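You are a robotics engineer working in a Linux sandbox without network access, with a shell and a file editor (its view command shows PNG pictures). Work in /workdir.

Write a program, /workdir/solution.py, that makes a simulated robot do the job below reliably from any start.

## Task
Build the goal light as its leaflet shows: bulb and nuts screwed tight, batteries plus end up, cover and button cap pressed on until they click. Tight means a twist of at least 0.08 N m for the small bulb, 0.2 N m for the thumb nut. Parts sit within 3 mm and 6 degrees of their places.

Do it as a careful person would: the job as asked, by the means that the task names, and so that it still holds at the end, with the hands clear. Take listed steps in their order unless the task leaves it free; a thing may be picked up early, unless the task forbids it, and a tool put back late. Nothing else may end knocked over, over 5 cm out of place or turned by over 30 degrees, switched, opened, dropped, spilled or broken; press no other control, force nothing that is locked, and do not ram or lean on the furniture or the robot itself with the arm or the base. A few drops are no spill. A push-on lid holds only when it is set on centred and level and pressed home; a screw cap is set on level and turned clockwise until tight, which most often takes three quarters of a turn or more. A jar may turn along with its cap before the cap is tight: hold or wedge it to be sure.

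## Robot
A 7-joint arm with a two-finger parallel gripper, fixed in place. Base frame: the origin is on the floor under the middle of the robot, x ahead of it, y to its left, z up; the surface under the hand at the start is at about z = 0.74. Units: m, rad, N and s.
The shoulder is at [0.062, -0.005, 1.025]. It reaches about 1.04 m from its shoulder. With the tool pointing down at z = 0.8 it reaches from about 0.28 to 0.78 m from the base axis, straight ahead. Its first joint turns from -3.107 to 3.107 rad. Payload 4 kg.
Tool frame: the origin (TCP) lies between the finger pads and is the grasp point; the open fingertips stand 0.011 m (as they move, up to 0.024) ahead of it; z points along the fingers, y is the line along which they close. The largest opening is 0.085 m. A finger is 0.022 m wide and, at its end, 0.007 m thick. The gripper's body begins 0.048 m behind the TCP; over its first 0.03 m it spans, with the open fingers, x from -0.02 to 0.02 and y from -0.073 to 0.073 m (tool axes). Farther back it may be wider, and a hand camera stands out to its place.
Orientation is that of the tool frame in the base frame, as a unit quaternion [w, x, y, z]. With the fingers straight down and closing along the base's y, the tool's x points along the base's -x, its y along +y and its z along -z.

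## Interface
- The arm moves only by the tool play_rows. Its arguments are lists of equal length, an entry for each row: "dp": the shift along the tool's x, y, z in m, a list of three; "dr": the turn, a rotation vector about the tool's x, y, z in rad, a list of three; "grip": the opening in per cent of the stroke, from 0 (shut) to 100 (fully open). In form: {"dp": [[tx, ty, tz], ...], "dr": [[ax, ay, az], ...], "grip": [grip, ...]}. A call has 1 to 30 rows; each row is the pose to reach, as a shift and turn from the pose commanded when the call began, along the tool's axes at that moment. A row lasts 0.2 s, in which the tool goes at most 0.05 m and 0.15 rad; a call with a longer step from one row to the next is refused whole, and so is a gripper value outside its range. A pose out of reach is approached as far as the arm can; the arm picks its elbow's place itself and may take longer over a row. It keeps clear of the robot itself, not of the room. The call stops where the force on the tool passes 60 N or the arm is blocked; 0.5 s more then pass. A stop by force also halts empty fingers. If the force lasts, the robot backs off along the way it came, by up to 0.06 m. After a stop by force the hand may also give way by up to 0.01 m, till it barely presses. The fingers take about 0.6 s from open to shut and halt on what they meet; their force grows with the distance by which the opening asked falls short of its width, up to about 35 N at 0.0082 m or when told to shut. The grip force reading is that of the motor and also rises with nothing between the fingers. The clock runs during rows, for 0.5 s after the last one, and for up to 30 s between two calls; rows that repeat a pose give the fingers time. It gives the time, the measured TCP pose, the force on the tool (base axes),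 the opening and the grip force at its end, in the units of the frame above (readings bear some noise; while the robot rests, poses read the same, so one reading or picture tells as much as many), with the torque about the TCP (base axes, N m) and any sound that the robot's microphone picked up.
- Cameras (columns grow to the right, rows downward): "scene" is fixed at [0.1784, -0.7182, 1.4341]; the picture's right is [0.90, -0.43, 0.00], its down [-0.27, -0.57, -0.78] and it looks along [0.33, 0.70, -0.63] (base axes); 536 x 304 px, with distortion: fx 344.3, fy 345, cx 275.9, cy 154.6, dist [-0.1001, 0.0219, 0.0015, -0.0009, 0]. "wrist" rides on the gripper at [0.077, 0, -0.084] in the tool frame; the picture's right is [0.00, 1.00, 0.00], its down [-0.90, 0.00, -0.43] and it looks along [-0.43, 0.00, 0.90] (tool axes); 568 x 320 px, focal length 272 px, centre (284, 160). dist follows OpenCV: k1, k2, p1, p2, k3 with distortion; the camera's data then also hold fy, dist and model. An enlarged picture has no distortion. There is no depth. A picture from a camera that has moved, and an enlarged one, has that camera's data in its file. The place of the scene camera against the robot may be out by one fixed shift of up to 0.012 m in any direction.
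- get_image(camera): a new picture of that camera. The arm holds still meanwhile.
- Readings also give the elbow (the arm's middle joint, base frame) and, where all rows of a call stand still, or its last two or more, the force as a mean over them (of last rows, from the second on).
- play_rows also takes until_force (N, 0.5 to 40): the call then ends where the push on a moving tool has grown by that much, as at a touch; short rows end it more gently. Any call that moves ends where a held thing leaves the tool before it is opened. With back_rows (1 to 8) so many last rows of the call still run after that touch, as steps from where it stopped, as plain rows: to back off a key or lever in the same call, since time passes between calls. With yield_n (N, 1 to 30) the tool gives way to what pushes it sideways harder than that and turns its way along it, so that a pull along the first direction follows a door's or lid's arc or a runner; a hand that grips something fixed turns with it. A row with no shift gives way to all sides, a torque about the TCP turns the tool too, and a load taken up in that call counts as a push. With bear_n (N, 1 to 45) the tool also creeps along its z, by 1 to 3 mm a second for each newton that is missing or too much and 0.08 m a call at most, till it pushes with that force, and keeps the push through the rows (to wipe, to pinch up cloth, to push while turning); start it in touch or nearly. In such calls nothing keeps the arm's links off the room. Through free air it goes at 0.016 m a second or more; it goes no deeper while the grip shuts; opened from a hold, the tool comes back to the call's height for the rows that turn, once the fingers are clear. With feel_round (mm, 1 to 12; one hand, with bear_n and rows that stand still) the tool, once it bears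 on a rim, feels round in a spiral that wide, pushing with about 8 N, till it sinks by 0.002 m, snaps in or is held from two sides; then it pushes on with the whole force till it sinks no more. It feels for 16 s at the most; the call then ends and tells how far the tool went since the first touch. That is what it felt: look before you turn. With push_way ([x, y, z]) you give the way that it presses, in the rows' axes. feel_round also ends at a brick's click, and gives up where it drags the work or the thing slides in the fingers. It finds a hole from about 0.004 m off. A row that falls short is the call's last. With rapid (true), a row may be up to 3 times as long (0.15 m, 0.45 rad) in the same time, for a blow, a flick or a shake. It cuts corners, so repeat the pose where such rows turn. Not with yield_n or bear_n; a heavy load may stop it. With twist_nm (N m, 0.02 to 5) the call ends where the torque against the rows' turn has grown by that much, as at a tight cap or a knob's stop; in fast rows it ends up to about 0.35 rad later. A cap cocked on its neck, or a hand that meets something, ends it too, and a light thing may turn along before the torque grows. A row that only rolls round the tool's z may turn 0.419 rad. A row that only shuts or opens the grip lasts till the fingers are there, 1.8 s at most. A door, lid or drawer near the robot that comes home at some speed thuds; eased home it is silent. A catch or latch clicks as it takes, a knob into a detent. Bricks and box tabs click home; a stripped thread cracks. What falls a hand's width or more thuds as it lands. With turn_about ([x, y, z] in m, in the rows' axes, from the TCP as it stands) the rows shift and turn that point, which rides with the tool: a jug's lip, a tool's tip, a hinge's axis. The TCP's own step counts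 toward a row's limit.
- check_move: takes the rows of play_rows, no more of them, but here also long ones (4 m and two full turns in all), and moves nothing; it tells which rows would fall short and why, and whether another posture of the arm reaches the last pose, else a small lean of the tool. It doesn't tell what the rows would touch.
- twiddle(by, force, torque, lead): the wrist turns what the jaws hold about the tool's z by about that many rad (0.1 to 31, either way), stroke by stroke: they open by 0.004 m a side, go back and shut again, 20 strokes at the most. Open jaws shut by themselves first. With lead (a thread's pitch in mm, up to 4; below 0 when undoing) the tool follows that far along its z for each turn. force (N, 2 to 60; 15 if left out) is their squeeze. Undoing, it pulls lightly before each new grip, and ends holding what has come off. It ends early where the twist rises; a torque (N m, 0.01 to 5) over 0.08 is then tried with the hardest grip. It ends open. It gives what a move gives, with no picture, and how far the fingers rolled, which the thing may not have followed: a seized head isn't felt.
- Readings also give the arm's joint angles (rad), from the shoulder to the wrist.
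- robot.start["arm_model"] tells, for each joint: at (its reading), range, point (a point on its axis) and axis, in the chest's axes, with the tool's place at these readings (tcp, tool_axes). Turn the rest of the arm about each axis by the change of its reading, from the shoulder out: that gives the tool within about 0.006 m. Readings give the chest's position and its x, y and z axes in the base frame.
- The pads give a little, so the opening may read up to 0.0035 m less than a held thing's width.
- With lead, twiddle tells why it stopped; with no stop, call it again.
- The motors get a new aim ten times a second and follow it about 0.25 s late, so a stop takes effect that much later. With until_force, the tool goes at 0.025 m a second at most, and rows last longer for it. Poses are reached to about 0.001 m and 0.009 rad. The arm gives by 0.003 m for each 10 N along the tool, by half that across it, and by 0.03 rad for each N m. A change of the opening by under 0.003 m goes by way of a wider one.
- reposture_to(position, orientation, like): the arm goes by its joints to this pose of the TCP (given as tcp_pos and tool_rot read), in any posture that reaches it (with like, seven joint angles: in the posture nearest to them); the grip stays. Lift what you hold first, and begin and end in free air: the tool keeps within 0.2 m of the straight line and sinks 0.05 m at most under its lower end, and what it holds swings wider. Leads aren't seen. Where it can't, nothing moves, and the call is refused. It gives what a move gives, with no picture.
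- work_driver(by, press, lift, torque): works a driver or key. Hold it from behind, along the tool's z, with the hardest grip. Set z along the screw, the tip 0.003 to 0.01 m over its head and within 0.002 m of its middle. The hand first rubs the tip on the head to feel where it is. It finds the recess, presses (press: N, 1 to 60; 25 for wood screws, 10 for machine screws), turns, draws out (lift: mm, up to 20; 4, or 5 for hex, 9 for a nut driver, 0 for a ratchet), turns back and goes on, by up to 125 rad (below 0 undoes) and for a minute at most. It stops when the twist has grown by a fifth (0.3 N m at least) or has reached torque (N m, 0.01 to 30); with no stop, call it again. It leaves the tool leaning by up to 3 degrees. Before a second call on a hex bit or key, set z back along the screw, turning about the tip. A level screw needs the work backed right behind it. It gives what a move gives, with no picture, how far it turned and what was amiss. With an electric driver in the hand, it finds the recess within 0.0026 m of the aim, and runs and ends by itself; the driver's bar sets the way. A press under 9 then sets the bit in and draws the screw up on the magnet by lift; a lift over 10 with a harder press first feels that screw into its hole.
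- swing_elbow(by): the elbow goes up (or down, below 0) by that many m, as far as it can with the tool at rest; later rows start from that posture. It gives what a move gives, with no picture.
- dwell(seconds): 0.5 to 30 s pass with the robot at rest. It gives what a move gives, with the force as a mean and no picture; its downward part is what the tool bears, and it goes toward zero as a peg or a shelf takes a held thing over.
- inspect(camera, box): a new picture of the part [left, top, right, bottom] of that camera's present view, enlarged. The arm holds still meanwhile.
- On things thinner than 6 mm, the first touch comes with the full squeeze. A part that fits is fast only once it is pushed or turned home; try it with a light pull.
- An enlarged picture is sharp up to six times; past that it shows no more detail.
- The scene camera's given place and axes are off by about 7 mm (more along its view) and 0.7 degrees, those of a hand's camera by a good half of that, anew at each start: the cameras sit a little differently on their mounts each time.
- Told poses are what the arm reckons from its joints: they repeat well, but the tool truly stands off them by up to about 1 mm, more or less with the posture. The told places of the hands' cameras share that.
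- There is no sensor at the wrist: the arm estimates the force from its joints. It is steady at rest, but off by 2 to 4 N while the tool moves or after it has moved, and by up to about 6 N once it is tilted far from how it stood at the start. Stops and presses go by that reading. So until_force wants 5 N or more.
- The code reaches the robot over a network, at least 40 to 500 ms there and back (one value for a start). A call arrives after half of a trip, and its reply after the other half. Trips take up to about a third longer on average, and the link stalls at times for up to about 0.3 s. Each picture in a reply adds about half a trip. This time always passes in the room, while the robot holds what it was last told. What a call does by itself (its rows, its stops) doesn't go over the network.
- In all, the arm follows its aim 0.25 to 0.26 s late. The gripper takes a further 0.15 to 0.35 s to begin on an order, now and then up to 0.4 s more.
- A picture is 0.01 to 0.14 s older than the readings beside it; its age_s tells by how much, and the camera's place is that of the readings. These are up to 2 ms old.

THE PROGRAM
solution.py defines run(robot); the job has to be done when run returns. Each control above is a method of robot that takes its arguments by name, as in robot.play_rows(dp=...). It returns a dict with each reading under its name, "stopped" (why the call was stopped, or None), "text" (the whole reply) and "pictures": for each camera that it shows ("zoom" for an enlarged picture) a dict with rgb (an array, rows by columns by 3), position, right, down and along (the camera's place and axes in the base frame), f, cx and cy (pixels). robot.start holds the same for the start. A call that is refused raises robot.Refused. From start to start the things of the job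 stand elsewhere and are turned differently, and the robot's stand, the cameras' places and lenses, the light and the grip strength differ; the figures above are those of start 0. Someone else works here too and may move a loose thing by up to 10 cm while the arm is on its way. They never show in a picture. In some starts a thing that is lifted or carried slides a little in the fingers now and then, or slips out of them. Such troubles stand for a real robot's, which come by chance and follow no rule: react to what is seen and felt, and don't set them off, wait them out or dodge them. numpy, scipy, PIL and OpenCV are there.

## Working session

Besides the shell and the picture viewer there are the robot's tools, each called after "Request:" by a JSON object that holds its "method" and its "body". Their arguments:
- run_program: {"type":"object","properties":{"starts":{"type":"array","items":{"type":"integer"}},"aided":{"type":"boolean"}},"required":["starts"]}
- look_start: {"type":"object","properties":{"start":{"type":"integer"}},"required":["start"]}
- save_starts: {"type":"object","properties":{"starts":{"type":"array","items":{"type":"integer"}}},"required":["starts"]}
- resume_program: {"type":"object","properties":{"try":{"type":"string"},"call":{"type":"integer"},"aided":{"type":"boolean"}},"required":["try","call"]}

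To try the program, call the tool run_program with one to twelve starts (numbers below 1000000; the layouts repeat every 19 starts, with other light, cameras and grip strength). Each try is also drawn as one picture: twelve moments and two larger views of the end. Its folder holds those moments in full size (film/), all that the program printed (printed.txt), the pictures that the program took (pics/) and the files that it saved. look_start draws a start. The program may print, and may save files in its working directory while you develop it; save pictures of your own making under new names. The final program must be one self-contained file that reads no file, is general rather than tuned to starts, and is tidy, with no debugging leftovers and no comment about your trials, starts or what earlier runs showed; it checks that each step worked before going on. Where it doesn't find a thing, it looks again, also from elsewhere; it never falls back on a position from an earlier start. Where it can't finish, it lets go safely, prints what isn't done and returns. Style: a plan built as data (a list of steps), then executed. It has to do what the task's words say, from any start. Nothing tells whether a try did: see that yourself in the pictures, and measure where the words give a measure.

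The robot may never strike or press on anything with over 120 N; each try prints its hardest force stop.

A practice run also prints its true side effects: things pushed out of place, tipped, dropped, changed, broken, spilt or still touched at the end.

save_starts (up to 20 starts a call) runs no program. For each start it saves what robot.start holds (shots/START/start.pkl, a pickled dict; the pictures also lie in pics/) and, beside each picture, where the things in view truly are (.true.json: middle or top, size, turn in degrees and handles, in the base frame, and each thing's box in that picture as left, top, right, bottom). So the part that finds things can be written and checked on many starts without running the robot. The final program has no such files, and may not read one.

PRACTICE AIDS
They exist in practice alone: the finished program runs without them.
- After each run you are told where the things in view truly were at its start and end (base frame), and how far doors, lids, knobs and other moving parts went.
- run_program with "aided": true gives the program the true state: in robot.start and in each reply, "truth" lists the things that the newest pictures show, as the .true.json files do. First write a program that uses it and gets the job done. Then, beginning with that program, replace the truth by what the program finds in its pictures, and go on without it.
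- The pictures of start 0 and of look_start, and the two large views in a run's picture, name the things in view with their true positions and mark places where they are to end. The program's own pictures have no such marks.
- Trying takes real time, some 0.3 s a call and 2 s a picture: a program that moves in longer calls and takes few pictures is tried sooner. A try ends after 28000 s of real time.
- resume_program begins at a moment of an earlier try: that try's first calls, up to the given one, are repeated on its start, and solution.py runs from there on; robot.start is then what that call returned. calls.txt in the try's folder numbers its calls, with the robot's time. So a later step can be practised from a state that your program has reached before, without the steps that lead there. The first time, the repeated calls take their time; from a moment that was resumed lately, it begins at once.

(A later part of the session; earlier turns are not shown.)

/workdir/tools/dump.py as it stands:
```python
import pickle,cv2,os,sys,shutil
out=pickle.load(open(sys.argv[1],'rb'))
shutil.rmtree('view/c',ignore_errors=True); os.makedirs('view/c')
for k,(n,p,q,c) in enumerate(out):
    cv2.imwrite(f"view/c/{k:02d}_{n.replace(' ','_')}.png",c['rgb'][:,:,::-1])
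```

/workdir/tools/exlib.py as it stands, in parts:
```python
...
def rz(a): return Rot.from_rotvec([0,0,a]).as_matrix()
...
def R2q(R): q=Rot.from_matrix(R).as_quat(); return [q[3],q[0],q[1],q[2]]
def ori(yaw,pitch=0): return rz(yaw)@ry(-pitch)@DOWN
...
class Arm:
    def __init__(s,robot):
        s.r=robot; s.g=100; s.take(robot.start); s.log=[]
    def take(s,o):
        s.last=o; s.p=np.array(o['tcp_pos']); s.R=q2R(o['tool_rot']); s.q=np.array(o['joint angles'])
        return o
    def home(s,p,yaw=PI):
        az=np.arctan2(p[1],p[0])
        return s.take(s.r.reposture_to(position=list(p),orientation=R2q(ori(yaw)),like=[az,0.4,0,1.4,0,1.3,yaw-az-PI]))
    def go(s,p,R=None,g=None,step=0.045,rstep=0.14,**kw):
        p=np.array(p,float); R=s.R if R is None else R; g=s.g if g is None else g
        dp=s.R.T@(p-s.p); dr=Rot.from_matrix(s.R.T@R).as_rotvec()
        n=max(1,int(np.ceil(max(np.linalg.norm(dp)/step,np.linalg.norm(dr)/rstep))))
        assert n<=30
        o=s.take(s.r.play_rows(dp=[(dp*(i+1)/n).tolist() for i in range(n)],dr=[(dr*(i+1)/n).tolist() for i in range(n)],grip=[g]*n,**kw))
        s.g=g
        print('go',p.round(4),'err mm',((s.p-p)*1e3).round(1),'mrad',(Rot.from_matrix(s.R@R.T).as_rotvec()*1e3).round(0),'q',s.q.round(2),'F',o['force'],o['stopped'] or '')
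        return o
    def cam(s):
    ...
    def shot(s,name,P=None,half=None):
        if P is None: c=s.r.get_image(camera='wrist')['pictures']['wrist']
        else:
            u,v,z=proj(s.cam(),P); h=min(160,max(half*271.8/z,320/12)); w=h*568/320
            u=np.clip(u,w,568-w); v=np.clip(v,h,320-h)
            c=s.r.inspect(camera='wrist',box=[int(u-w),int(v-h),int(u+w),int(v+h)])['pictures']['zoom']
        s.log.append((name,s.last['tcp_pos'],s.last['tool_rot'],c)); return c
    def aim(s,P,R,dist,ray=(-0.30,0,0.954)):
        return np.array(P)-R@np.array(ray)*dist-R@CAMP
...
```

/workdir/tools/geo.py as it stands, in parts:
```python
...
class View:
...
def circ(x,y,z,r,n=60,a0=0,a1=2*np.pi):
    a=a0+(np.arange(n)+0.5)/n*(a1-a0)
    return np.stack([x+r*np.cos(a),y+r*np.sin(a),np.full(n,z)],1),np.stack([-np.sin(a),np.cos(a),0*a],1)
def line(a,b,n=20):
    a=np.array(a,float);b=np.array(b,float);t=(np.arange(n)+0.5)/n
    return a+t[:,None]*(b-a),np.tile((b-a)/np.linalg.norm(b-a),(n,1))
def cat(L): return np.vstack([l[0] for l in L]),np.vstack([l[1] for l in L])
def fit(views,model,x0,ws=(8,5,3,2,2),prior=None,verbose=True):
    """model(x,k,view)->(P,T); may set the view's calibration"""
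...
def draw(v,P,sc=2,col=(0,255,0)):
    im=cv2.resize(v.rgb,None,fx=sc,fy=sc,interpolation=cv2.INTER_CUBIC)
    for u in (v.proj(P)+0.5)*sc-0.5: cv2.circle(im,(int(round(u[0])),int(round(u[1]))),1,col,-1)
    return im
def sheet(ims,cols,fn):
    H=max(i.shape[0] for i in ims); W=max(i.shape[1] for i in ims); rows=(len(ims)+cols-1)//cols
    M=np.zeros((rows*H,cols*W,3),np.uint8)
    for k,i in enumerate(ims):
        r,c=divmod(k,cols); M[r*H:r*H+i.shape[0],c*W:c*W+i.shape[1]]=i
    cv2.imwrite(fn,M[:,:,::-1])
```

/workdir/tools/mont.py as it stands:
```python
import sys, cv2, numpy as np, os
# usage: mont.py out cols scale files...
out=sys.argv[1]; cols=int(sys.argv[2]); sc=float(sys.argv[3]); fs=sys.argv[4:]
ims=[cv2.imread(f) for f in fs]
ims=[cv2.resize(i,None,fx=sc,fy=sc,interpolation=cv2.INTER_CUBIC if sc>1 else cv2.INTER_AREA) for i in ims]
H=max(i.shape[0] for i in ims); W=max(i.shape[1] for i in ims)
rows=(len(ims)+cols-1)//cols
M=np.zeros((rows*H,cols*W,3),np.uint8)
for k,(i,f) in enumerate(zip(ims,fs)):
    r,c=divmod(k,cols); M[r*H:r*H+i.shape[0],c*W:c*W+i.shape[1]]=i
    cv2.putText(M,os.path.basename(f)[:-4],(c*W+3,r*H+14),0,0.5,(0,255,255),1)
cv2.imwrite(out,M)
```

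```bash
cd /workdir; python3 - <<'E'
s=open('tools/exlib.py').read()
s=s.replace("s.take(robot.start); s.log=[]","s.take(robot.start); s.log=[]; s.sync()")
s=s.replace("    def home(s,p,yaw=PI):","    def sync(s): s.cp=s.p.copy(); s.cR=s.R.copy()\n    def home(s,p,yaw=PI):")
s=s.replace("return s.take(s.r.reposture_to(position=list(p),orientation=R2q(ori(yaw)),like=[az,0.4,0,1.4,0,1.3,yaw-az-PI]))","o=s.take(s.r.reposture_to(position=list(p),orientation=R2q(ori(yaw)),like=[az,0.4,0,1.4,0,1.3,yaw-az-PI])); s.cp=np.array(p,float); s.cR=ori(yaw); return o")
s=s.replace("R=s.R if R is None else R","R=s.cR if R is None else R")
s=s.replace("dp=s.R.T@(p-s.p); dr=Rot.from_matrix(s.R.T@R).as_rotvec()","dp=s.cR.T@(p-s.cp); dr=Rot.from_matrix(s.cR.T@R).as_rotvec()")
s=s.replace("        s.g=g\n","        s.g=g; s.cp=p; s.cR=R\n        extra=[l for l in o['text'].split('\\n') if l.split(':')[0] not in ('t','tcp_pos','tool_rot','force','moment','opening','grip_force','joint angles','elbow','chest position','chest axes')]\n        if extra: print(extra)\n")
s=s.replace("o['stopped'] or '')\n","'op',o['opening'],o['grip_force'],o['stopped'] or '')\n        if o['stopped'] or np.linalg.norm(s.p-p)>0.005 and not kw.get('keep'): s.sync(); print('SYNC')\n")
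open('tools/exlib.py','w').write(s)
E
cat tools/exlib.py > solution.py; cat >> solution.py <<'E'
def run(robot):
    a=Arm(robot)
    a.home([0.45,0.0,1.1])
    for t in robot.start['truth']:
        if t['name'] in('bulb rest','goal light base'): continue
        P=np.array(t['centre']); half=max(t['size'])*0.7; big=t['name'] in('wire guard','red lens')
        if t['name']=='wire guard': half=0.085
        az=np.arctan2(P[1],P[0])
        for yaw,pitch,dist in ((PI,0,0.33 if big else 0.25),(PI/2+az,0.3,0.36 if big else 0.3),(PI/2+az,0.8,0.36),(1.5*PI+az,0.7,0.36)):
            if pitch>0.5 and P[1]<-0.3 and yaw<PI: continue
            R=ori(yaw,pitch); p=a.aim(P,R,dist); p[2]=max(p[2],0.92)
            if np.linalg.norm(Rot.from_matrix(a.cR.T@R).as_rotvec())>2 or pitch==0: a.go([a.cp[0],a.cp[1],1.0],ori(PI+az))
            a.go(p,R); a.go(p,R)
            a.shot(t['name'],P,half)
    pickle.dump(a.log,open('close.pkl','wb'))
E
```

```text
(no output)
```

Request:
{"method": "run_program", "body": {"starts": [0], "aided": true}}

```text
start 0: the program ran to its end; ended at 247 s after 137 calls; force stops 0; side effects: none; picture: runs/007_start0/film.png
truly, at the start (base frame, m): lamp reflector middle [0.457, 0.15, 0.768], turned 130.0 degrees; red lens middle [0.65, 0.234, 0.786], turned 146.0 degrees; wire guard middle [0.408, 0.259, 0.798], turned -2.0 degrees; blue battery middle [0.394, -0.018, 0.765], turned -57.0 degrees; blue battery middle [0.419, -0.07, 0.765], turned 151.0 degrees; small bulb middle [0.696, 0.01, 0.764], turned -66.0 degrees; thumb nut middle [0.546, -0.294, 0.747], turned 96.0 degrees; thumb nut middle [0.458, 0.014, 0.747], turned -93.0 degrees; battery cover middle [0.634, -0.392, 0.758], turned 118.0 degrees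; yellow button cap middle [0.418, -0.319, 0.749], turned 132.0 degrees; bulb rest middle [0.535, 0.185, 0.749], turned -90.0 degrees; goal light base middle [0.57, -0.013, 0.769], turned -90.0 degrees
truly, at the end (base frame, m): lamp reflector middle [0.457, 0.15, 0.768], turned 130.0 degrees; red lens middle [0.65, 0.234, 0.786], turned 146.0 degrees; wire guard middle [0.408, 0.259, 0.798], turned -2.0 degrees; blue battery middle [0.394, -0.018, 0.765], turned -57.0 degrees; blue battery middle [0.419, -0.07, 0.765], turned 151.0 degrees; small bulb middle [0.696, 0.01, 0.764], turned -66.0 degrees; thumb nut middle [0.546, -0.294, 0.747], turned 96.0 degrees; thumb nut middle [0.458, 0.014, 0.747], turned -93.0 degrees; battery cover middle [0.634, -0.392, 0.758], turned 118.0 degrees; yellow button cap middle [0.418, -0.319, 0.749], turned 132.0 degrees; goal light base middle [0.57, -0.013, 0.769], turned -90.0 degrees; tiny puck middle [0.535, -0.46, 0.745], turned -90.0 degrees; goal light leaflet middle [0.875, -0.046, 0.873], turned -85.0 degrees; neck spring middle [0.55, -0.535, 0.855], turned to 0.0 degrees (shut 0.0, open 10.0); goalie body middle [0.544, -0.535, 0.786], turned -90.0 degrees; bulb rest middle [0.535, 0.185, 0.749], turned -90.0 degrees
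truly, parts that move: neck spring turns from 0 (shut) to 10 (open) degrees: 0 at the start, 0 to 0 on the way, 0 at the end
an: row 1 (row 1: joint 4 at its end (1 is at the shoulder); short by 0.012 m and 0.105 rad)', "joints allow a turn about the tool's z of: [3.142, -2.793]"]
go [ 0.7344 -0.2297  0.9365] err mm [-106.5 -156.2   29.3] mrad [  214.  -716. -1382.] q [-0.6   1.22 -0.35  0.03  0.35  1.91  0.16] F [-1.8, 0.7, 0.8] op 0.0852 0.0 
SYNC
['out of reach, approached as far as the arm can: row 1 (row 1: joint 4 at its end (1 is at the shoulder); short by 0.007 m and 0.035 rad)', "joints allow a turn about the tool's z of: [3.142, -2.967]"]
go [ 0.6279 -0.3859  1.    ] err mm [ -1.3   0.4 -24.3] mrad [  4.   5. 159.] q [-0.6   1.2  -0.35  0.04  0.34  1.91  0.1 ] F [-0.2, 0.5, 0.7] op 0.0852 0.1 
SYNC
["joints allow a turn about the tool's z of: [4.712, -3.316]"]
go [ 0.416 -0.319  0.92 ] err mm [0.1 0.1 1.9] mrad [-12.  -2.   2.] q [-1.07  0.57 -0.53  1.58  0.33  1.06  0.44] F [-1.1, 1.6, 1.2] op 0.0852 0.3 
['mean force: [-1.02, 1.55, 1.75]', "joints allow a turn about the tool's z of: [4.712, -3.316]"]
go [ 0.416 -0.319  0.92 ] err mm [0.5 0.1 1.4] mrad [-10.   0.   0.] q [-1.06  0.58 -0.53  1.58  0.33  1.07  0.44] F [-0.8, 1.1, 1.8] op 0.0852 0.1 
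["joints allow a turn about the tool's z of: [3.316, -3.84]"]
go [ 0.416 -0.319  1.   ] err mm [0.4 1.  1.3] mrad [-6.  0. -4.] q [-0.99  0.47 -0.41  1.44  0.2   1.27 -0.09] F [-1.1, 0.8, 1.0] op 0.0852 0.1 
["joints allow a turn about the tool's z of: [2.269, -5.236]"]
go [ 0.3742 -0.3764  0.9383] err mm [0.5 1.  0.7] mrad [-0.  0. -3.] q [-1.1   0.6  -0.09  1.43 -0.24  1.23 -1.11] F [-0.1, 1.6, 0.8] op 0.0852 0.0 
['mean force: [0.37, 1.04, 1.04]', "joints allow a turn about the tool's z of: [2.269, -5.236]"]
go [ 0.3742 -0.3764  0.9383] err mm [0.7 0.9 1. ] mrad [-2. -1. -2.] q [-1.1   0.6  -0.09  1.43 -0.24  1.23 -1.1 ] F [-0.1, 1.0, 1.1] op 0.0852 0.0 
["joints allow a turn about the tool's z of: [4.189, -3.665]"]
go [ 0.3742 -0.3764  1.    ] err mm [-0.4  0.7  1.4] mrad [-7.  4.  3.] q [-1.11  0.49 -0.38  1.39  0.19  1.29  0.07] F [-0.4, -0.1, 0.1] op 0.0852 0.1 
["joints allow a turn about the tool's z of: [4.887, -2.618]"]
go [ 0.5338 -0.1673  0.9275] err mm [0.8 0.4 0.1] mrad [-6.  4.  2.] q [-0.26  0.91 -0.52  1.18  0.86  1.74  0.6 ] F [-1.5, 0.1, -1.7] op 0.0852 0.1 
['mean force: [-2.07, -0.13, -1.07]', "joints allow a turn about the tool's z of: [4.887, -2.618]"]
go [ 0.5338 -0.1673  0.9275] err mm [0.8 0.5 0.1] mrad [-5.  2.  0.] q [-0.26  0.91 -0.52  1.18  0.85  1.74  0.6 ] F [-2.0, -0.2, -1.2] op 0.0852 0.0
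```

```bash
cd /workdir; grep -v "^\[" runs/007_start0/printed.txt | cut -c1-125 | head -40; grep -c "out of reach" runs/007_start0/printed.txt;  python3 tools/dump.py runs/007_start0/close.pkl; python3 tools/mont.py view/a.png 4 0.85 view/c/0*.png view/c/1[0-5]*.png view/c/2[0-7]*.png
```

```text
go [0.45 0.   1.  ] err mm [-0.2 -0.2  0.3] mrad [4. 1. 0.] q [-0.09  0.25 -0.11  1.73  0.03  1.17  0.29] F [-0.9, 1.5, 0.4] 
go [0.455  0.15   0.9225] err mm [-0.5  0.5 -0.7] mrad [-0. -2.  2.] q [ 0.27  0.41 -0.12  1.78  0.06  0.96 -0.42] F [-0.8, 0
go [0.455  0.15   0.9225] err mm [-0.7  0.5  0.1] mrad [-2. -2.  2.] q [ 0.28  0.41 -0.12  1.78  0.06  0.96 -0.42] F [-0.4, 1
go [0.4795 0.0814 0.9573] err mm [-0.   0.2  0.1] mrad [-2. -1.  0.] q [ 0.04  0.43  0.08  1.66 -0.34  1.18 -1.07] F [1.3, 1.
go [0.4795 0.0814 0.9573] err mm [-0.1  0.3 -0.1] mrad [-2. -1.  0.] q [ 0.04  0.43  0.08  1.66 -0.34  1.18 -1.07] F [0.8, 0.
go [ 0.5218 -0.0474  0.9265] err mm [ 0.2 -0.   0.1] mrad [-1. -1.  3.] q [-0.44  0.86  0.04  1.24 -0.56  1.66 -0.66] F [-0.2
go [ 0.5218 -0.0474  0.9265] err mm [0.1 0.1 0.1] mrad [-1. -0.  1.] q [-0.44  0.86  0.04  1.24 -0.56  1.66 -0.66] F [1.1, 1.
go [ 0.5218 -0.0474  1.    ] err mm [-0.2 -0.1 -0.3] mrad [ 2. -2.  6.] q [-0.23  0.42 -0.18  1.49  0.08  1.24  0.36] F [-0.7
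go [0.3975 0.3313 0.9465] err mm [-0.4 -0.  -0.2] mrad [-4. -0.  3.] q [ 0.88  0.86 -0.43  1.19  0.72  1.77  0.54] F [-1.3, 0
go [0.3975 0.3313 0.9465] err mm [-0.3 -0.2 -0.2] mrad [-2. -2.  2.] q [ 0.88  0.85 -0.43  1.19  0.72  1.77  0.54] F [-2.5, 0
go [0.3975 0.3313 1.    ] err mm [ 0.  -0.6  0.1] mrad [-2.  2.  0.] q [ 0.58  0.45 -0.3   1.45  0.13  1.26 -0.54] F [0.3, 1.
go [0.672  0.234  1.0168] err mm [ 0.2 -0.8 -0.5] mrad [0. 2. 2.] q [ 0.34  0.98 -0.13  0.39  0.11  1.78 -0.39] F [0.8, 1.3, 
go [0.672  0.234  1.0168] err mm [-0.1 -0.4 -0.1] mrad [0. 2. 2.] q [ 0.34  0.98 -0.13  0.39  0.11  1.78 -0.39] F [1.0, 0.3, 
go [0.686  0.134  1.0247] err mm [-0.7  0.5  0. ] mrad [ 1.  2. -3.] q [ 0.04  0.99 -0.15  0.38 -0.17  1.84 -1.4 ] F [0.8, 0.
go [0.686  0.134  1.0247] err mm [-0.6  0.2  0. ] mrad [-1.  2.  1.] q [ 0.04  0.99 -0.15  0.38 -0.17  1.84 -1.4 ] F [0.8, 0.
go [0.7204 0.0386 0.9445] err mm [-17.1  43.5  36. ] mrad [-218.  -81.   -2.] q [-0.11  1.26  0.04  0.04 -0.62  2.04 -1.34] F
SYNC
go [0.7204 0.0386 0.9445] err mm [-16.3  36.9  29.5] mrad [-180.  -77.   -5.] q [-0.13  1.28  0.02  0.02 -0.64  2.05 -1.32] F
SYNC
go [0.7041 0.0755 1.    ] err mm [ -3.1   0.2 -25.4] mrad [  289.   573. -1461.] q [-0.12  1.28  0.03  0.02 -0.62  2.06 -1.26
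SYNC
go [0.5854 0.4136 0.9645] err mm [ 114.6 -336.     9.8] mrad [  114.  -147. -3071.] q [-0.12  1.28  0.04  0.02 -0.62  2.06 -1
SYNC
go [0.5854 0.4136 0.9645] err mm [ 113.  -333.9    9.7] mrad [  117.  -143. -3055.] q [-0.11  1.28  0.04  0.02 -0.62  2.07 -1
SYNC
go [0.6984 0.0797 1.    ] err mm [  0.    0.  -25.9] mrad [  225.   620. -1645.] q [-0.11  1.28  0.04  0.02 -0.62  2.07 -1.24
SYNC
go [0.43   0.259  1.0288] err mm [0.5 1.1 1. ] mrad [ 2. -0. -8.] q [ 0.59  0.36 -0.02  1.47  0.01  1.31 -0.62] F [-1.0, 1.6,
go [0.43   0.259  1.0288] err mm [0.7 1.2 0.6] mrad [ 4.  4. -8.] q [ 0.59  0.36 -0.02  1.46  0.    1.32 -0.62] F [0.5, 0.5, 
go [0.465  0.1693 1.0367] err mm [0.1 1.5 1. ] mrad [-0.  0. -3.] q [ 0.32  0.39  0.18  1.45 -0.34  1.44 -1.09] F [-0.1, 0.2,
go [0.465  0.1693 1.0367] err mm [0.  1.7 0.8] mrad [-2.  1. -1.] q [ 0.32  0.39  0.18  1.44 -0.34  1.44 -1.09] F [-1.2, 0.7,
go [0.5193 0.0836 0.9565] err mm [0.2 0.9 0.3] mrad [ 8.  1. -4.] q [-0.12  0.82  0.12  1.23 -0.62  1.73 -0.67] F [1.3, 0.7, 
go [0.5193 0.0836 0.9565] err mm [-0.1  0.7  0.4] mrad [ 2.  1. -4.] q [-0.12  0.81  0.12  1.23 -0.62  1.72 -0.68] F [1.2, 0.
go [0.5193 0.0836 1.    ] err mm [-0.3  0.8  0.4] mrad [-2.  8. -2.] q [ 0.11  0.42 -0.1   1.47  0.04  1.25  0.35] F [0.2, 0.
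go [0.3057 0.4201 0.9765] err mm [1.  2.4 2.1] mrad [-3.  7. -6.] q [ 1.17  0.86 -0.37  1.04  0.69  1.86  0.63] F [-1.2, 0.4,
go [0.3057 0.4201 0.9765] err mm [1.1 2.1 1.7] mrad [-2.  6. -5.] q [ 1.17  0.86 -0.37  1.04  0.69  1.86  0.63] F [-2.2, 0.6,
go [0.3057 0.4201 1.    ] err mm [0.9 2.  1.6] mrad [ 2. -0. -4.] q [ 1.01  0.46 -0.04  1.4   0.02  1.28 -1.11] F [0.3, 1.7, 
go [ 0.392 -0.018  0.92 ] err mm [-1.1  1.   0.6] mrad [ 2.  8. -6.] q [ 0.12  0.23  0.22  2.06 -0.06  0.87  0.12] F [-1.1, 0
go [ 0.392 -0.018  0.92 ] err mm [-0.7  1.4  0.5] mrad [ 0.  8. -6.] q [ 0.13  0.23  0.22  2.06 -0.06  0.87  0.12] F [-1.9, 1
go [ 0.3907 -0.0901  0.9543] err mm [-0.7  1.4  0.9] mrad [-2.  4. -2.] q [-0.08  0.29  0.54  1.92 -0.43  1.18 -0.8 ] F [-1.1
24
```

View /workdir/view/a.png

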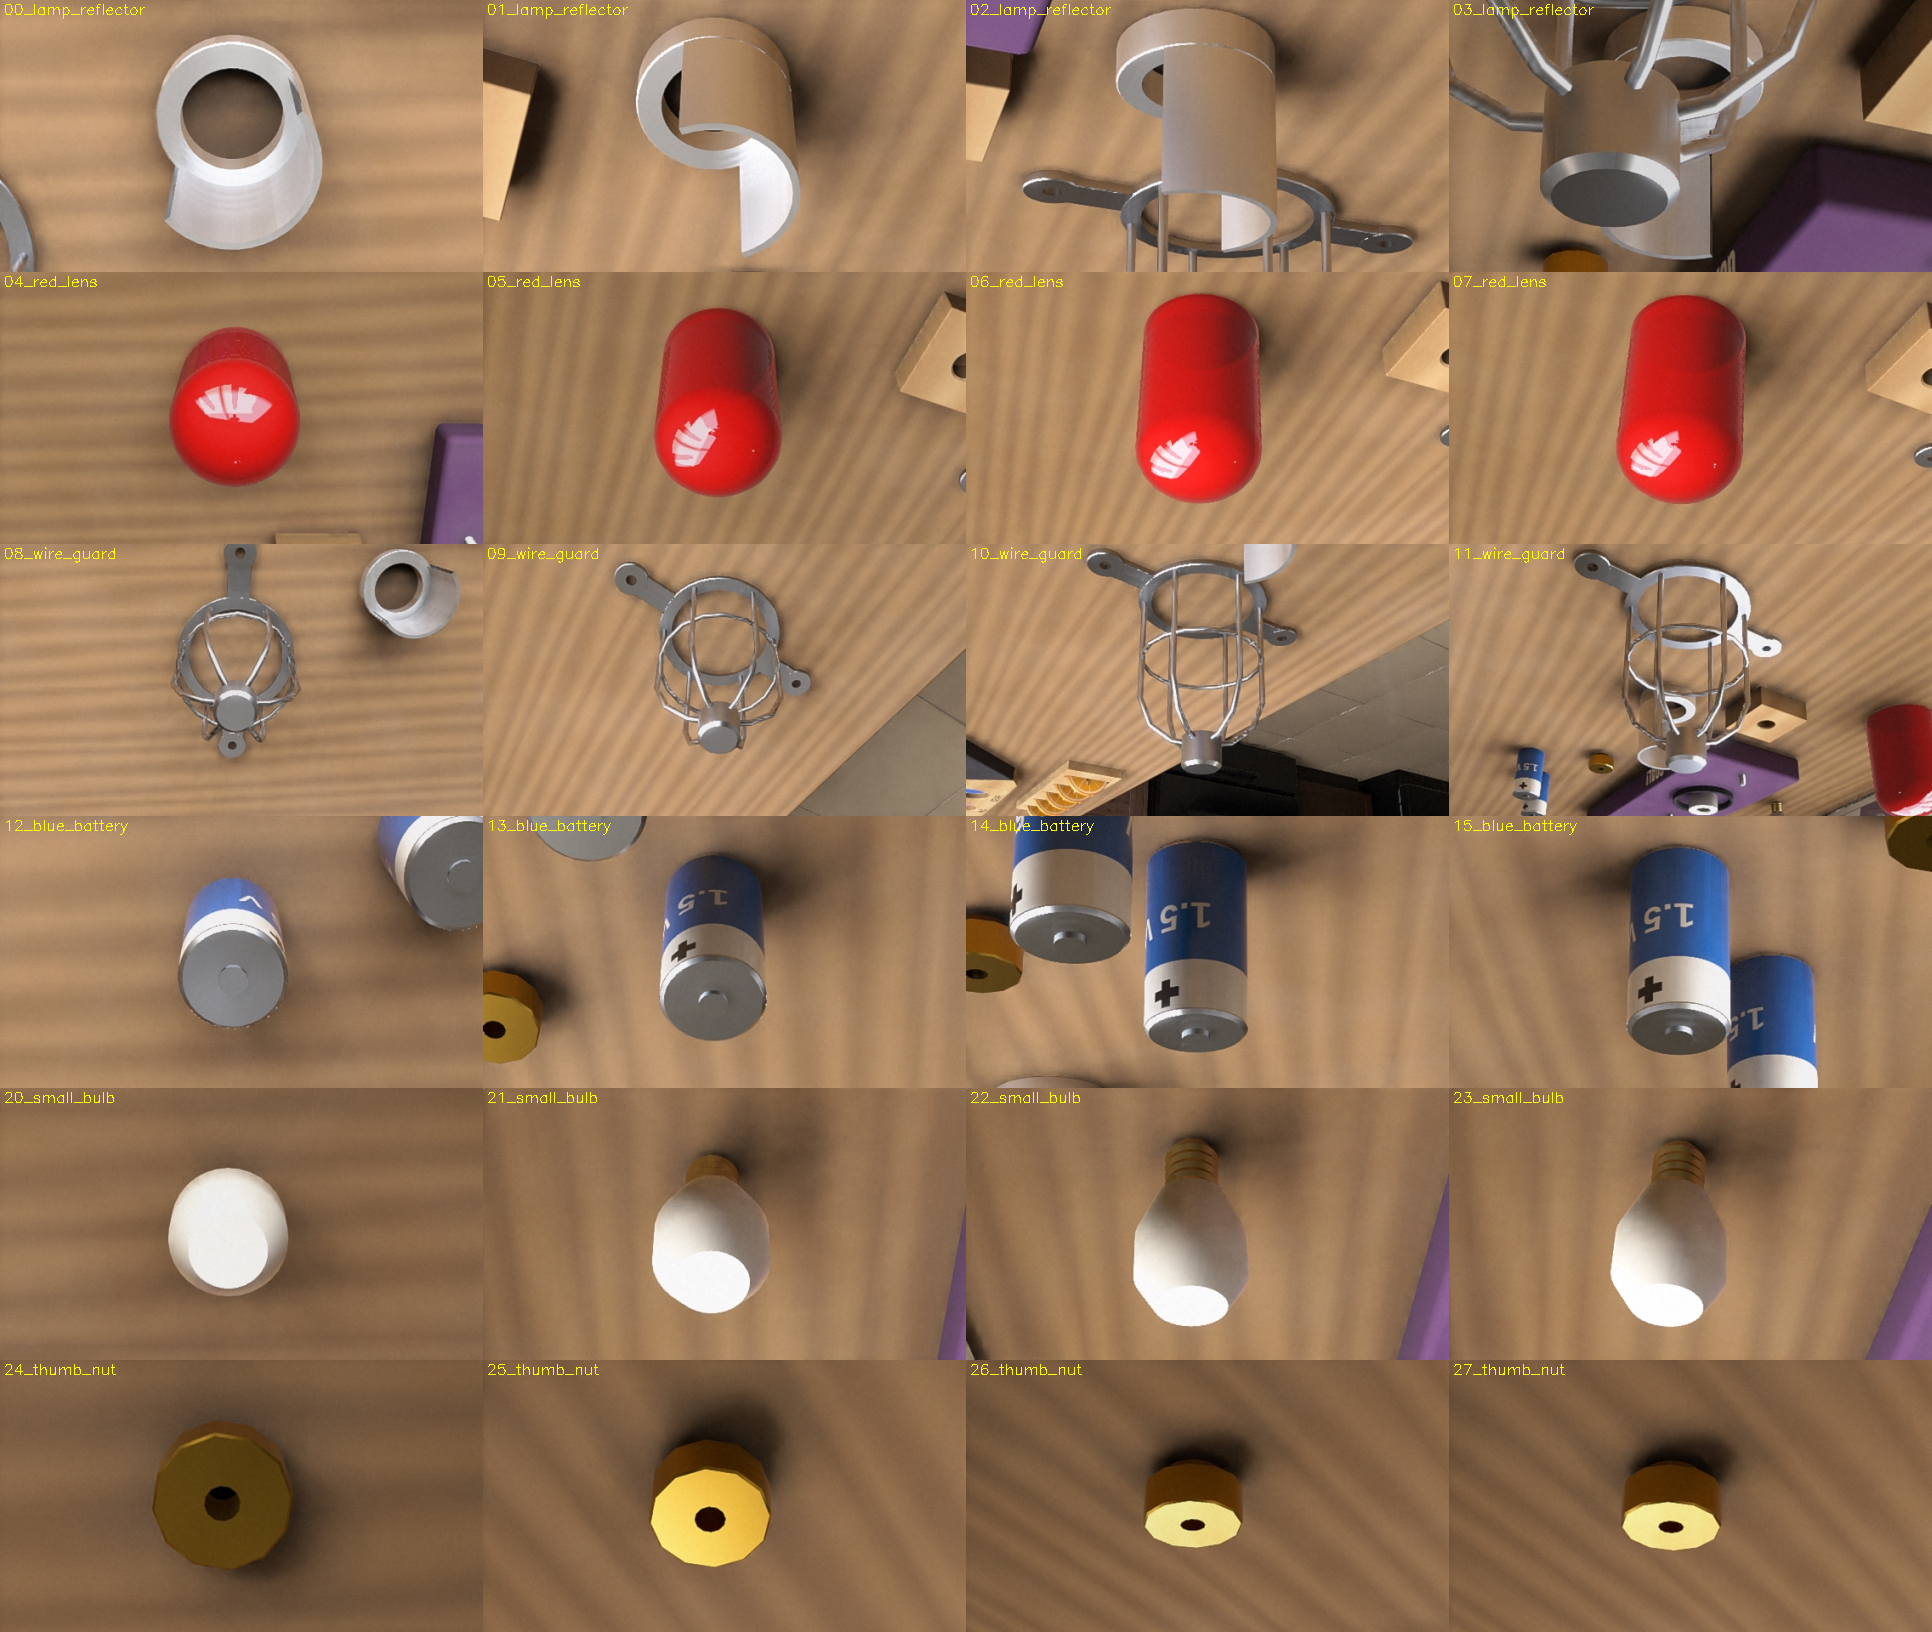

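```bash
cd /workdir; cat >> tools/geo.py <<'E'
def revolve(prof,c,sharp=(),n=48,per=0.002):
    """prof: outer profile from the bottom centre to the top centre; c: camera in the part's frame"""
    prof=np.array(prof,float); d=np.diff(prof,axis=0); N=np.stack([d[:,1],-d[:,0]],1); N/=np.linalg.norm(N,axis=1,keepdims=True)
    rho=np.hypot(c[0],c[1]); az=np.arctan2(c[1],c[0]); out=[]
    a=az+(np.arange(n)+.5)/n*2*np.pi
    front=N[:,:1]*(rho*np.cos(a-az)-prof[:-1,:1])+N[:,1:]*(c[2]-prof[:-1,1:])>0
    S=[]
    for i in range(1,len(prof)-1):
        m=(front[i-1]|front[i]) if i in sharp else (front[i-1]^front[i])
        S+=[(i,i,0,t) for t in a[m]]
    for i in range(len(N)):
        if abs(N[i,0])>1e-6:
            cs=(N[i,0]*prof[i,0]+N[i,1]*(prof[i,1]-c[2]))/(N[i,0]*rho)
            if abs(cs)<1:
                k=max(1,int(np.linalg.norm(d[i])/per))
                S+=[(i,i+1,(j+.5)/k,az+s*np.arccos(cs)) for j in range(k) for s in(-1,1)]
    return np.array(S)
def rev_pts(prof,S):
    prof=np.array(prof,float); i=S[:,0].astype(int); j=S[:,1].astype(int); rz=prof[i]+(prof[j]-prof[i])*S[:,2:3]; a=S[:,3]
    P=np.stack([rz[:,0]*np.cos(a),rz[:,0]*np.sin(a),rz[:,1]],1); d=prof[j]-prof[i]
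    T=np.where((i==j)[:,None],np.stack([-np.sin(a),np.cos(a),0*a],1),np.stack([d[:,0]*np.cos(a),d[:,0]*np.sin(a),d[:,1]],1))
    return P,T/np.linalg.norm(T,axis=1,keepdims=True)
def rev_vis(prof,S,c):
    prof=np.array(prof,float); P,_=rev_pts(prof,S); ok=np.ones(len(P),bool)
    for z in np.linspace(0.0002,prof[-1,1]-0.0002,40):
        t=(z-P[:,2])/(c[2]-P[:,2]); Q=P+(c-P)*t[:,None]
        ok&=~((t>0)&(np.hypot(Q[:,0],Q[:,1])<np.interp(z,prof[1:-1,1],prof[1:-1,0])-0.0003))
    return S[ok]
E
cat > tools/dims.py <<'E'
import sys; sys.path.insert(0,'tools')
from geo import *
np.set_printoptions(suppress=True,linewidth=200)
log=pickle.load(open('runs/007_start0/close.pkl','rb'))
cal=np.array([ 0.00027,  0.00112,  0.00137, -0.00146, -0.0112,   0.00463])
def do(idx,xy,D,prof,sharp,ws=(10,6,4,3,2,2)):
    V=[View(log[i][3],cal) for i in idx]; K=list(D); x=np.r_[np.array(list(D.values()))/1e3,np.tile(xy,len(V))]; nk=len(K); x0=x.copy()
    def pr(x): return np.array(prof(**dict(zip(K,x[:nk]*1e3))))/1e3
    for w in ws:
        SS=[]
        for k,v in enumerate(V):
            c=v.pos-np.r_[x[nk+2*k:nk+2*k+2],0.74]; SS.append(rev_vis(pr(x),revolve(pr(x),c,sharp,per=0.001),c))
        def model(x,k,v):
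            P,T=rev_pts(pr(x),SS[k]); return P+np.r_[x[nk+2*k:nk+2*k+2],0.74],T
        x=fit(V,model,x,ws=(w,),verbose=w==2,prior=lambda y:(y[:nk]-x0[:nk])*(2000 if w<6 else 20000))
    print(log[idx[0]][0],{k:round(float(v)*1e3,2) for k,v in zip(K,x)},(x[nk:]*1e3).round(1))
    return [draw(v,model(x,k,v)[0],1)[:,130:440] for k,v in enumerate(V)]
ims=[]
ims+=do([4,5,6],[.651,.234],dict(r=29,h=63,H=92),lambda r,h,H:[(0,0),(r,0)]+[(r*np.cos(a),h+(H-h)*np.sin(a)) for a in np.linspace(0,np.pi/2,13)],())
ims+=do([12,13,14],[.395,-.018],dict(r=13,h=47,r2=12,H=48),lambda r,h,r2,H:[(0,0),(r,0),(r,h),(r2,H),(0,H)],(3,))
ims+=do([20,21,22],[.697,.010],dict(r0=6.5,h0=14,r=14,h1=29,h2=40,r2=9,H=48),lambda r0,h0,r,h1,h2,r2,H:[(0,0),(r0,0),(r0,h0),(r,h1),(r,h2),(r2,H),(0,H)],(5,))
ims+=do([28,29,30],[.459,.014],dict(r0=9,h0=3,r=12.8,h=14,r2=12.2,H=15),lambda r0,h0,r,h,r2,H:[(0,0),(r0,0),(r0,h0),(r,h0+.01),(r,h),(r2,H),(0,H)],(5,))
print([l[0] for l in log[32:]])
ims+=do([36,37,38][:len(log)-36] if log[36][0].startswith('y') else [35,36,37],[.419,-.319],dict(r=20,h=10,r2=18,H=18),lambda r,h,r2,H:[(0,0),(r,0),(r,h),(r2,H),(0,H)],(3,))
sheet(ims,6,'view/a.png')
for s in range(19):
    d=pickle.load(open(f'shots/{s}/start.pkl','rb')); m=d['arm_model']; print(s,d['chest position'],m['point'][0],end=' | ')
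E
python3 tools/dims.py
```

```text
w 2 n 644 med 0.17
w 2 n 644 med 0.171
red lens {'r': 28.92, 'h': 68.68, 'H': 92.07} [652.  233.3 651.7 233.6 651.6 234.3]
w 2 n 517 med 0.248
w 2 n 505 med 0.234
blue battery {'r': 13.1, 'h': 43.64, 'r2': 11.96, 'H': 47.42} [395.5 -19.1 395.9 -18.2 395.8 -16.5]
w 2 n 461 med 0.181
w 2 n 460 med 0.168
small bulb {'r0': 6.73, 'h0': 10.61, 'r': 13.96, 'h1': 27.16, 'h2': 39.33, 'r2': 9.01, 'H': 47.26} [698.3  10.1 698.4  10.2 698.3  10.9]
w 2 n 317 med 0.527
w 2 n 314 med 0.485
thumb nut {'r0': 8.98, 'h0': 2.21, 'r': 12.68, 'h': 12.24, 'r2': 12.35, 'H': 13.05} [459.3  13.1 459.8  14.3 459.5  16.5]
['battery cover', 'battery cover', 'battery cover', 'yellow button cap', 'yellow button cap', 'yellow button cap']
w 2 n 214 med 0.223
w 2 n 214 med 0.209
yellow button cap {'r': 20.0, 'h': 9.52, 'r2': 18.0, 'H': 14.54} [ 420.8 -318.9  419.4 -321.1]
0 [-0.0, -0.0001, 1.0248] [0.06, 0.0, -0.1284] | 1 [0.0, -0.0001, 1.0246] [0.06, 0.0, -0.1284] | 2 [0.0001, 0.0003, 1.0248] [0.06, 0.0, -0.1284] | 3 [0.0001, -0.0001, 1.0248] [0.06, 0.0, -0.1284] | 4 [-0.0, -0.0, 1.0248] [0.06, 0.0, -0.1284] | 5 [-0.0001, -0.0, 1.0248] [0.06, 0.0, -0.1284] | 6 [-0.0002, -0.0, 1.0249] [0.06, 0.0, -0.1284] | 7 [0.0, -0.0002, 1.0248] [0.06, 0.0, -0.1284] | 8 [0.0, -0.0001, 1.0246] [0.06, 0.0, -0.1284] | 9 [0.0001, 0.0, 1.0249] [0.06, 0.0, -0.1284] | 10 [-0.0002, 0.0, 1.0247] [0.06, 0.0, -0.1284] | 11 [0.0001, -0.0001, 1.0248] [0.06, 0.0, -0.1284] | 12 [0.0, -0.0002, 1.0248] [0.06, 0.0, -0.1284] | 13 [-0.0001, -0.0001, 1.0248] [0.06, 0.0, -0.1284] | 14 [-0.0, 0.0001, 1.0247] [0.06, 0.0, -0.1284] | 15 [-0.0, 0.0001, 1.0249] [0.06, 0.0, -0.1284] | 16 [-0.0001, -0.0, 1.0248] [0.06, 0.0, -0.1284] | 17 [0.0001, 0.0001, 1.0248] [0.06, 0.0, -0.1284] | 18 [0.0002, 0.0002, 1.0247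] [0.06, 0.0, -0.1284] | 
```

View /workdir/view/a.png

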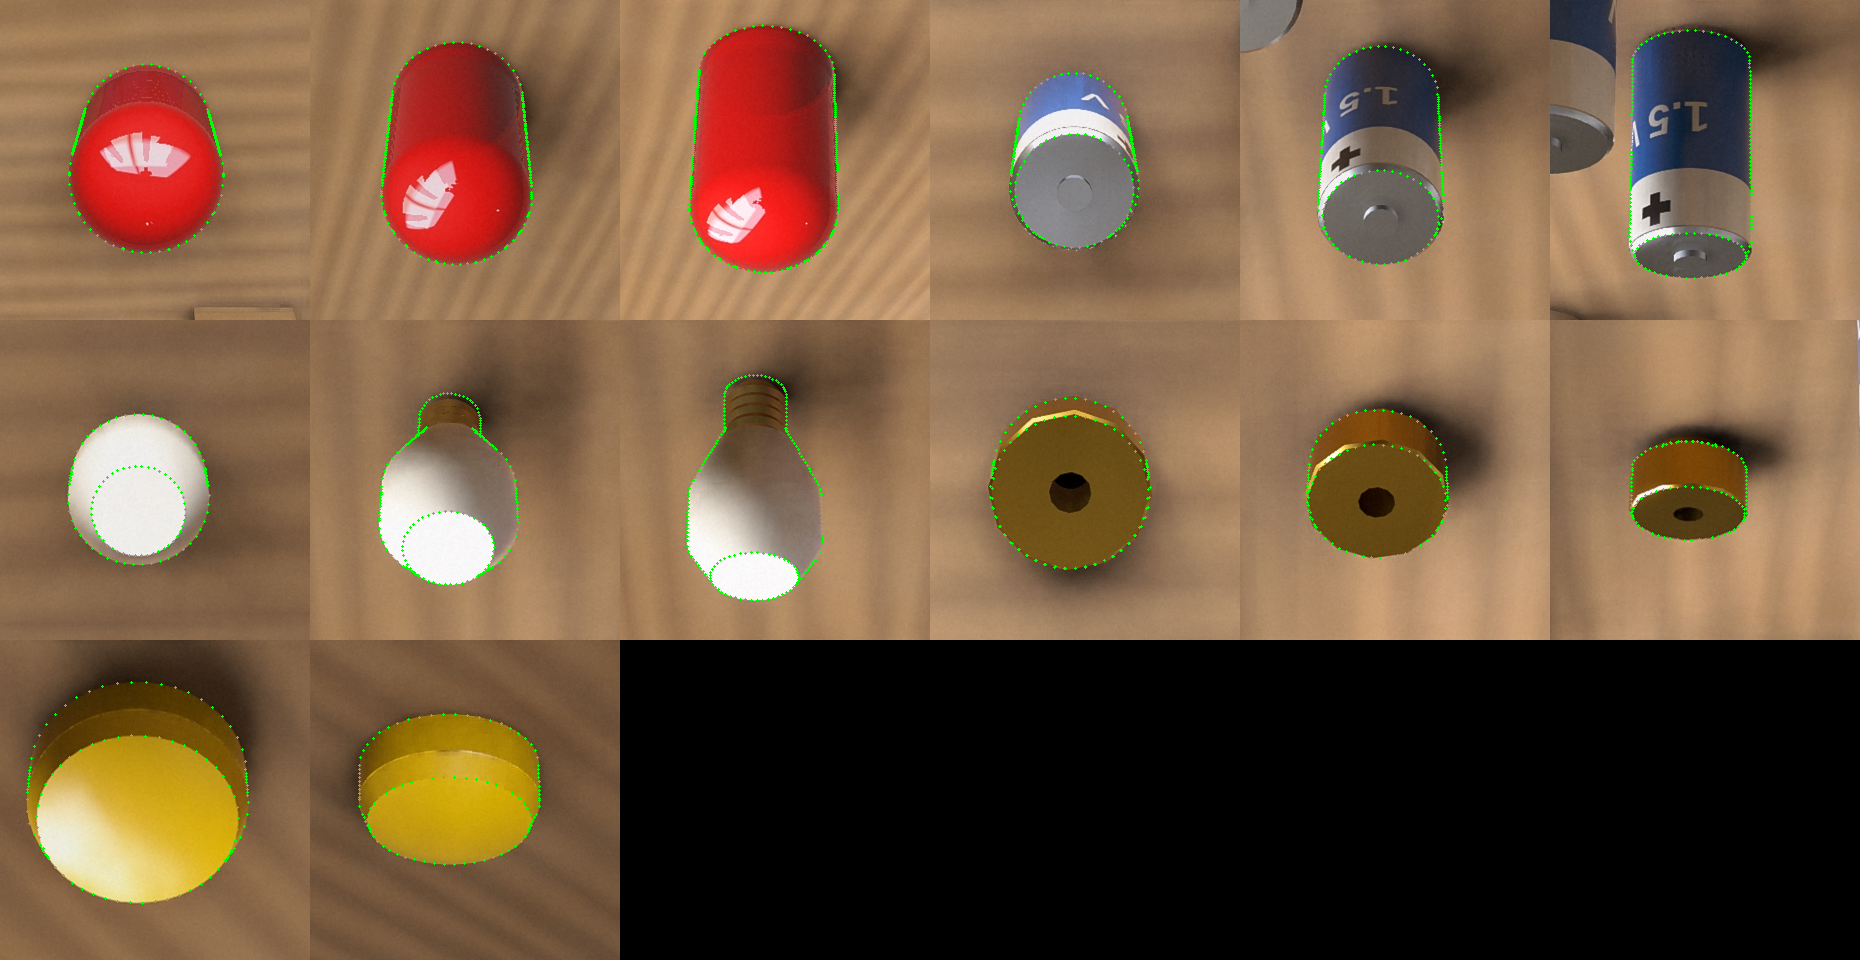

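```bash
cd /workdir; cat > tools/dims2.py <<'E'
import sys; sys.path.insert(0,'tools')
from geo import *
np.set_printoptions(suppress=True,linewidth=200)
log=pickle.load(open('runs/007_start0/close.pkl','rb')); log5=pickle.load(open('runs/005_start0/close.pkl','rb'))
cal=np.array([ 0.00027,  0.00112,  0.00137, -0.00146, -0.0112,   0.00463])
def do(cs,xy,yaw,D,shape,ws=(10,6,4,3,2,2)):
    V=[View(c[3],cal) for c in cs]; K=list(D); x=np.r_[np.array(list(D.values()))/1e3,np.radians(yaw)/30,np.tile(xy,len(V))]; nk=len(K); x0=x.copy()
    def model(x,k,v):
        R=Rot.from_rotvec([0,0,x[nk]*30]).as_matrix(); o=np.r_[x[nk+1+2*k:nk+3+2*k],0.74]
        P,T=shape(R.T@(v.pos-o)*1e3,**dict(zip(K,x[:nk]*1e3))); return P/1e3@R.T+o,T@R.T
    def prior(y):
        q=y[nk+1:].reshape(-1,2); return np.r_[(y[:nk]-x0[:nk])*500,((q-q.mean(0))*8000).ravel()]
    x=fit(V,model,x,ws=ws,verbose=False,prior=prior)
    print(cs[0][0],{k:round(float(v)*1e3,2) for k,v in zip(K,x)},np.degrees(x[nk]*30),(x[nk+1:]*1e3).round(1))
    return [draw(v,model(x,k,v)[0],1.5)[:,150:700] for k,v in enumerate(V)]
def refl(c,ro,ri,h,rw,H,al):
    a=np.radians(al*3); a0,a1=np.pi/2-a,np.pi/2+a
    L=[circ(0,0,h,ro,30,a1,a0+2*np.pi),circ(0,0,h,ri,50),circ(0,0,H,ro,40,a0,a1),circ(0,0,H,rw,40,a0,a1)]
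    for t in(a0,a1):
        for r in(ro,rw): L.append(line([r*np.cos(t),r*np.sin(t),h],[r*np.cos(t),r*np.sin(t),H],15))
        L.append(line([ro*np.cos(t),ro*np.sin(t),H],[rw*np.cos(t),rw*np.sin(t),H],3))
    return cat(L)
ims=do([log[0],log[1],log[2],log5[0],log5[1]],[.4585,.150],130,dict(ro=23.5,ri=15.5,h=10,rw=21.5,H=56,al=30),refl)
def guard(c,ro,ri,h,e,re,rh,tw,rk,H,rk2,H2):
    az=np.arctan2(c[1],c[0])
    L=[circ(0,0,h,ro,30,.25,np.pi-.25),circ(0,0,h,ro,30,np.pi+.25,2*np.pi-.25),circ(0,0,h,ri,50),circ(0,0,H,rk,30),circ(0,0,H2,rk2,30,az+1.6,az+4.7)]
    for s in(-1,1):
        a=0 if s>0 else np.pi
        L+=[circ(s*e,0,h,re,24,a-2.2,a+2.2),circ(s*e,0,h,rh,20)]+[line([s*43,t*tw,h],[s*61,t*tw,h],8) for t in(-1,1)]
    return cat(L)
ims+=do([log[8],log[9],log[10],log[11],log5[5]],[.4095,.259],-2,dict(ro=42,ri=34,h=3,e=70,re=11,rh=4,tw=8,rk=9,H=117,rk2=11,H2=115),guard,ws=(5,4,3,2,2))
def cover(c,a,b,h):
    q=[(s*a,t*b,h) for s,t in((1,1),(1,-1),(-1,-1),(-1,1))]
    return cat([line(q[i],q[(i+1)%4]) for i in range(4)])
ims+=do([log[32],log[33],log5[16]],[.6355,-.392],118,dict(a=38.5,b=23.5,h=37),cover)
sheet(ims,4,'view/a.png')
E
python3 tools/dims2.py
```

```text
lamp reflector {'ro': 23.43, 'ri': 15.81, 'h': 11.54, 'rw': 21.4, 'H': 55.64, 'al': 30.0} 130.3451187187 [458.9 149.7 458.9 150.  458.8 149.5 459.6 149.7 458.9 148.6]
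wire guard {'ro': 41.72, 'ri': 33.41, 'h': 3.82, 'e': 69.79, 're': 10.74, 'rh': 3.26, 'tw': 8.05, 'rk': 9.91, 'H': 116.84, 'rk2': 10.1, 'H2': 116.71} -2.487795324673582 [410.3 258.1 410.2 258.1 410.5 257.8 411.2 256.9 410.3 257.8]
battery cover {'a': 38.15, 'b': 23.08, 'h': 36.73} 118.26137846423214 [ 635.4 -392.1  635.9 -392.4  635.7 -392.6]
```

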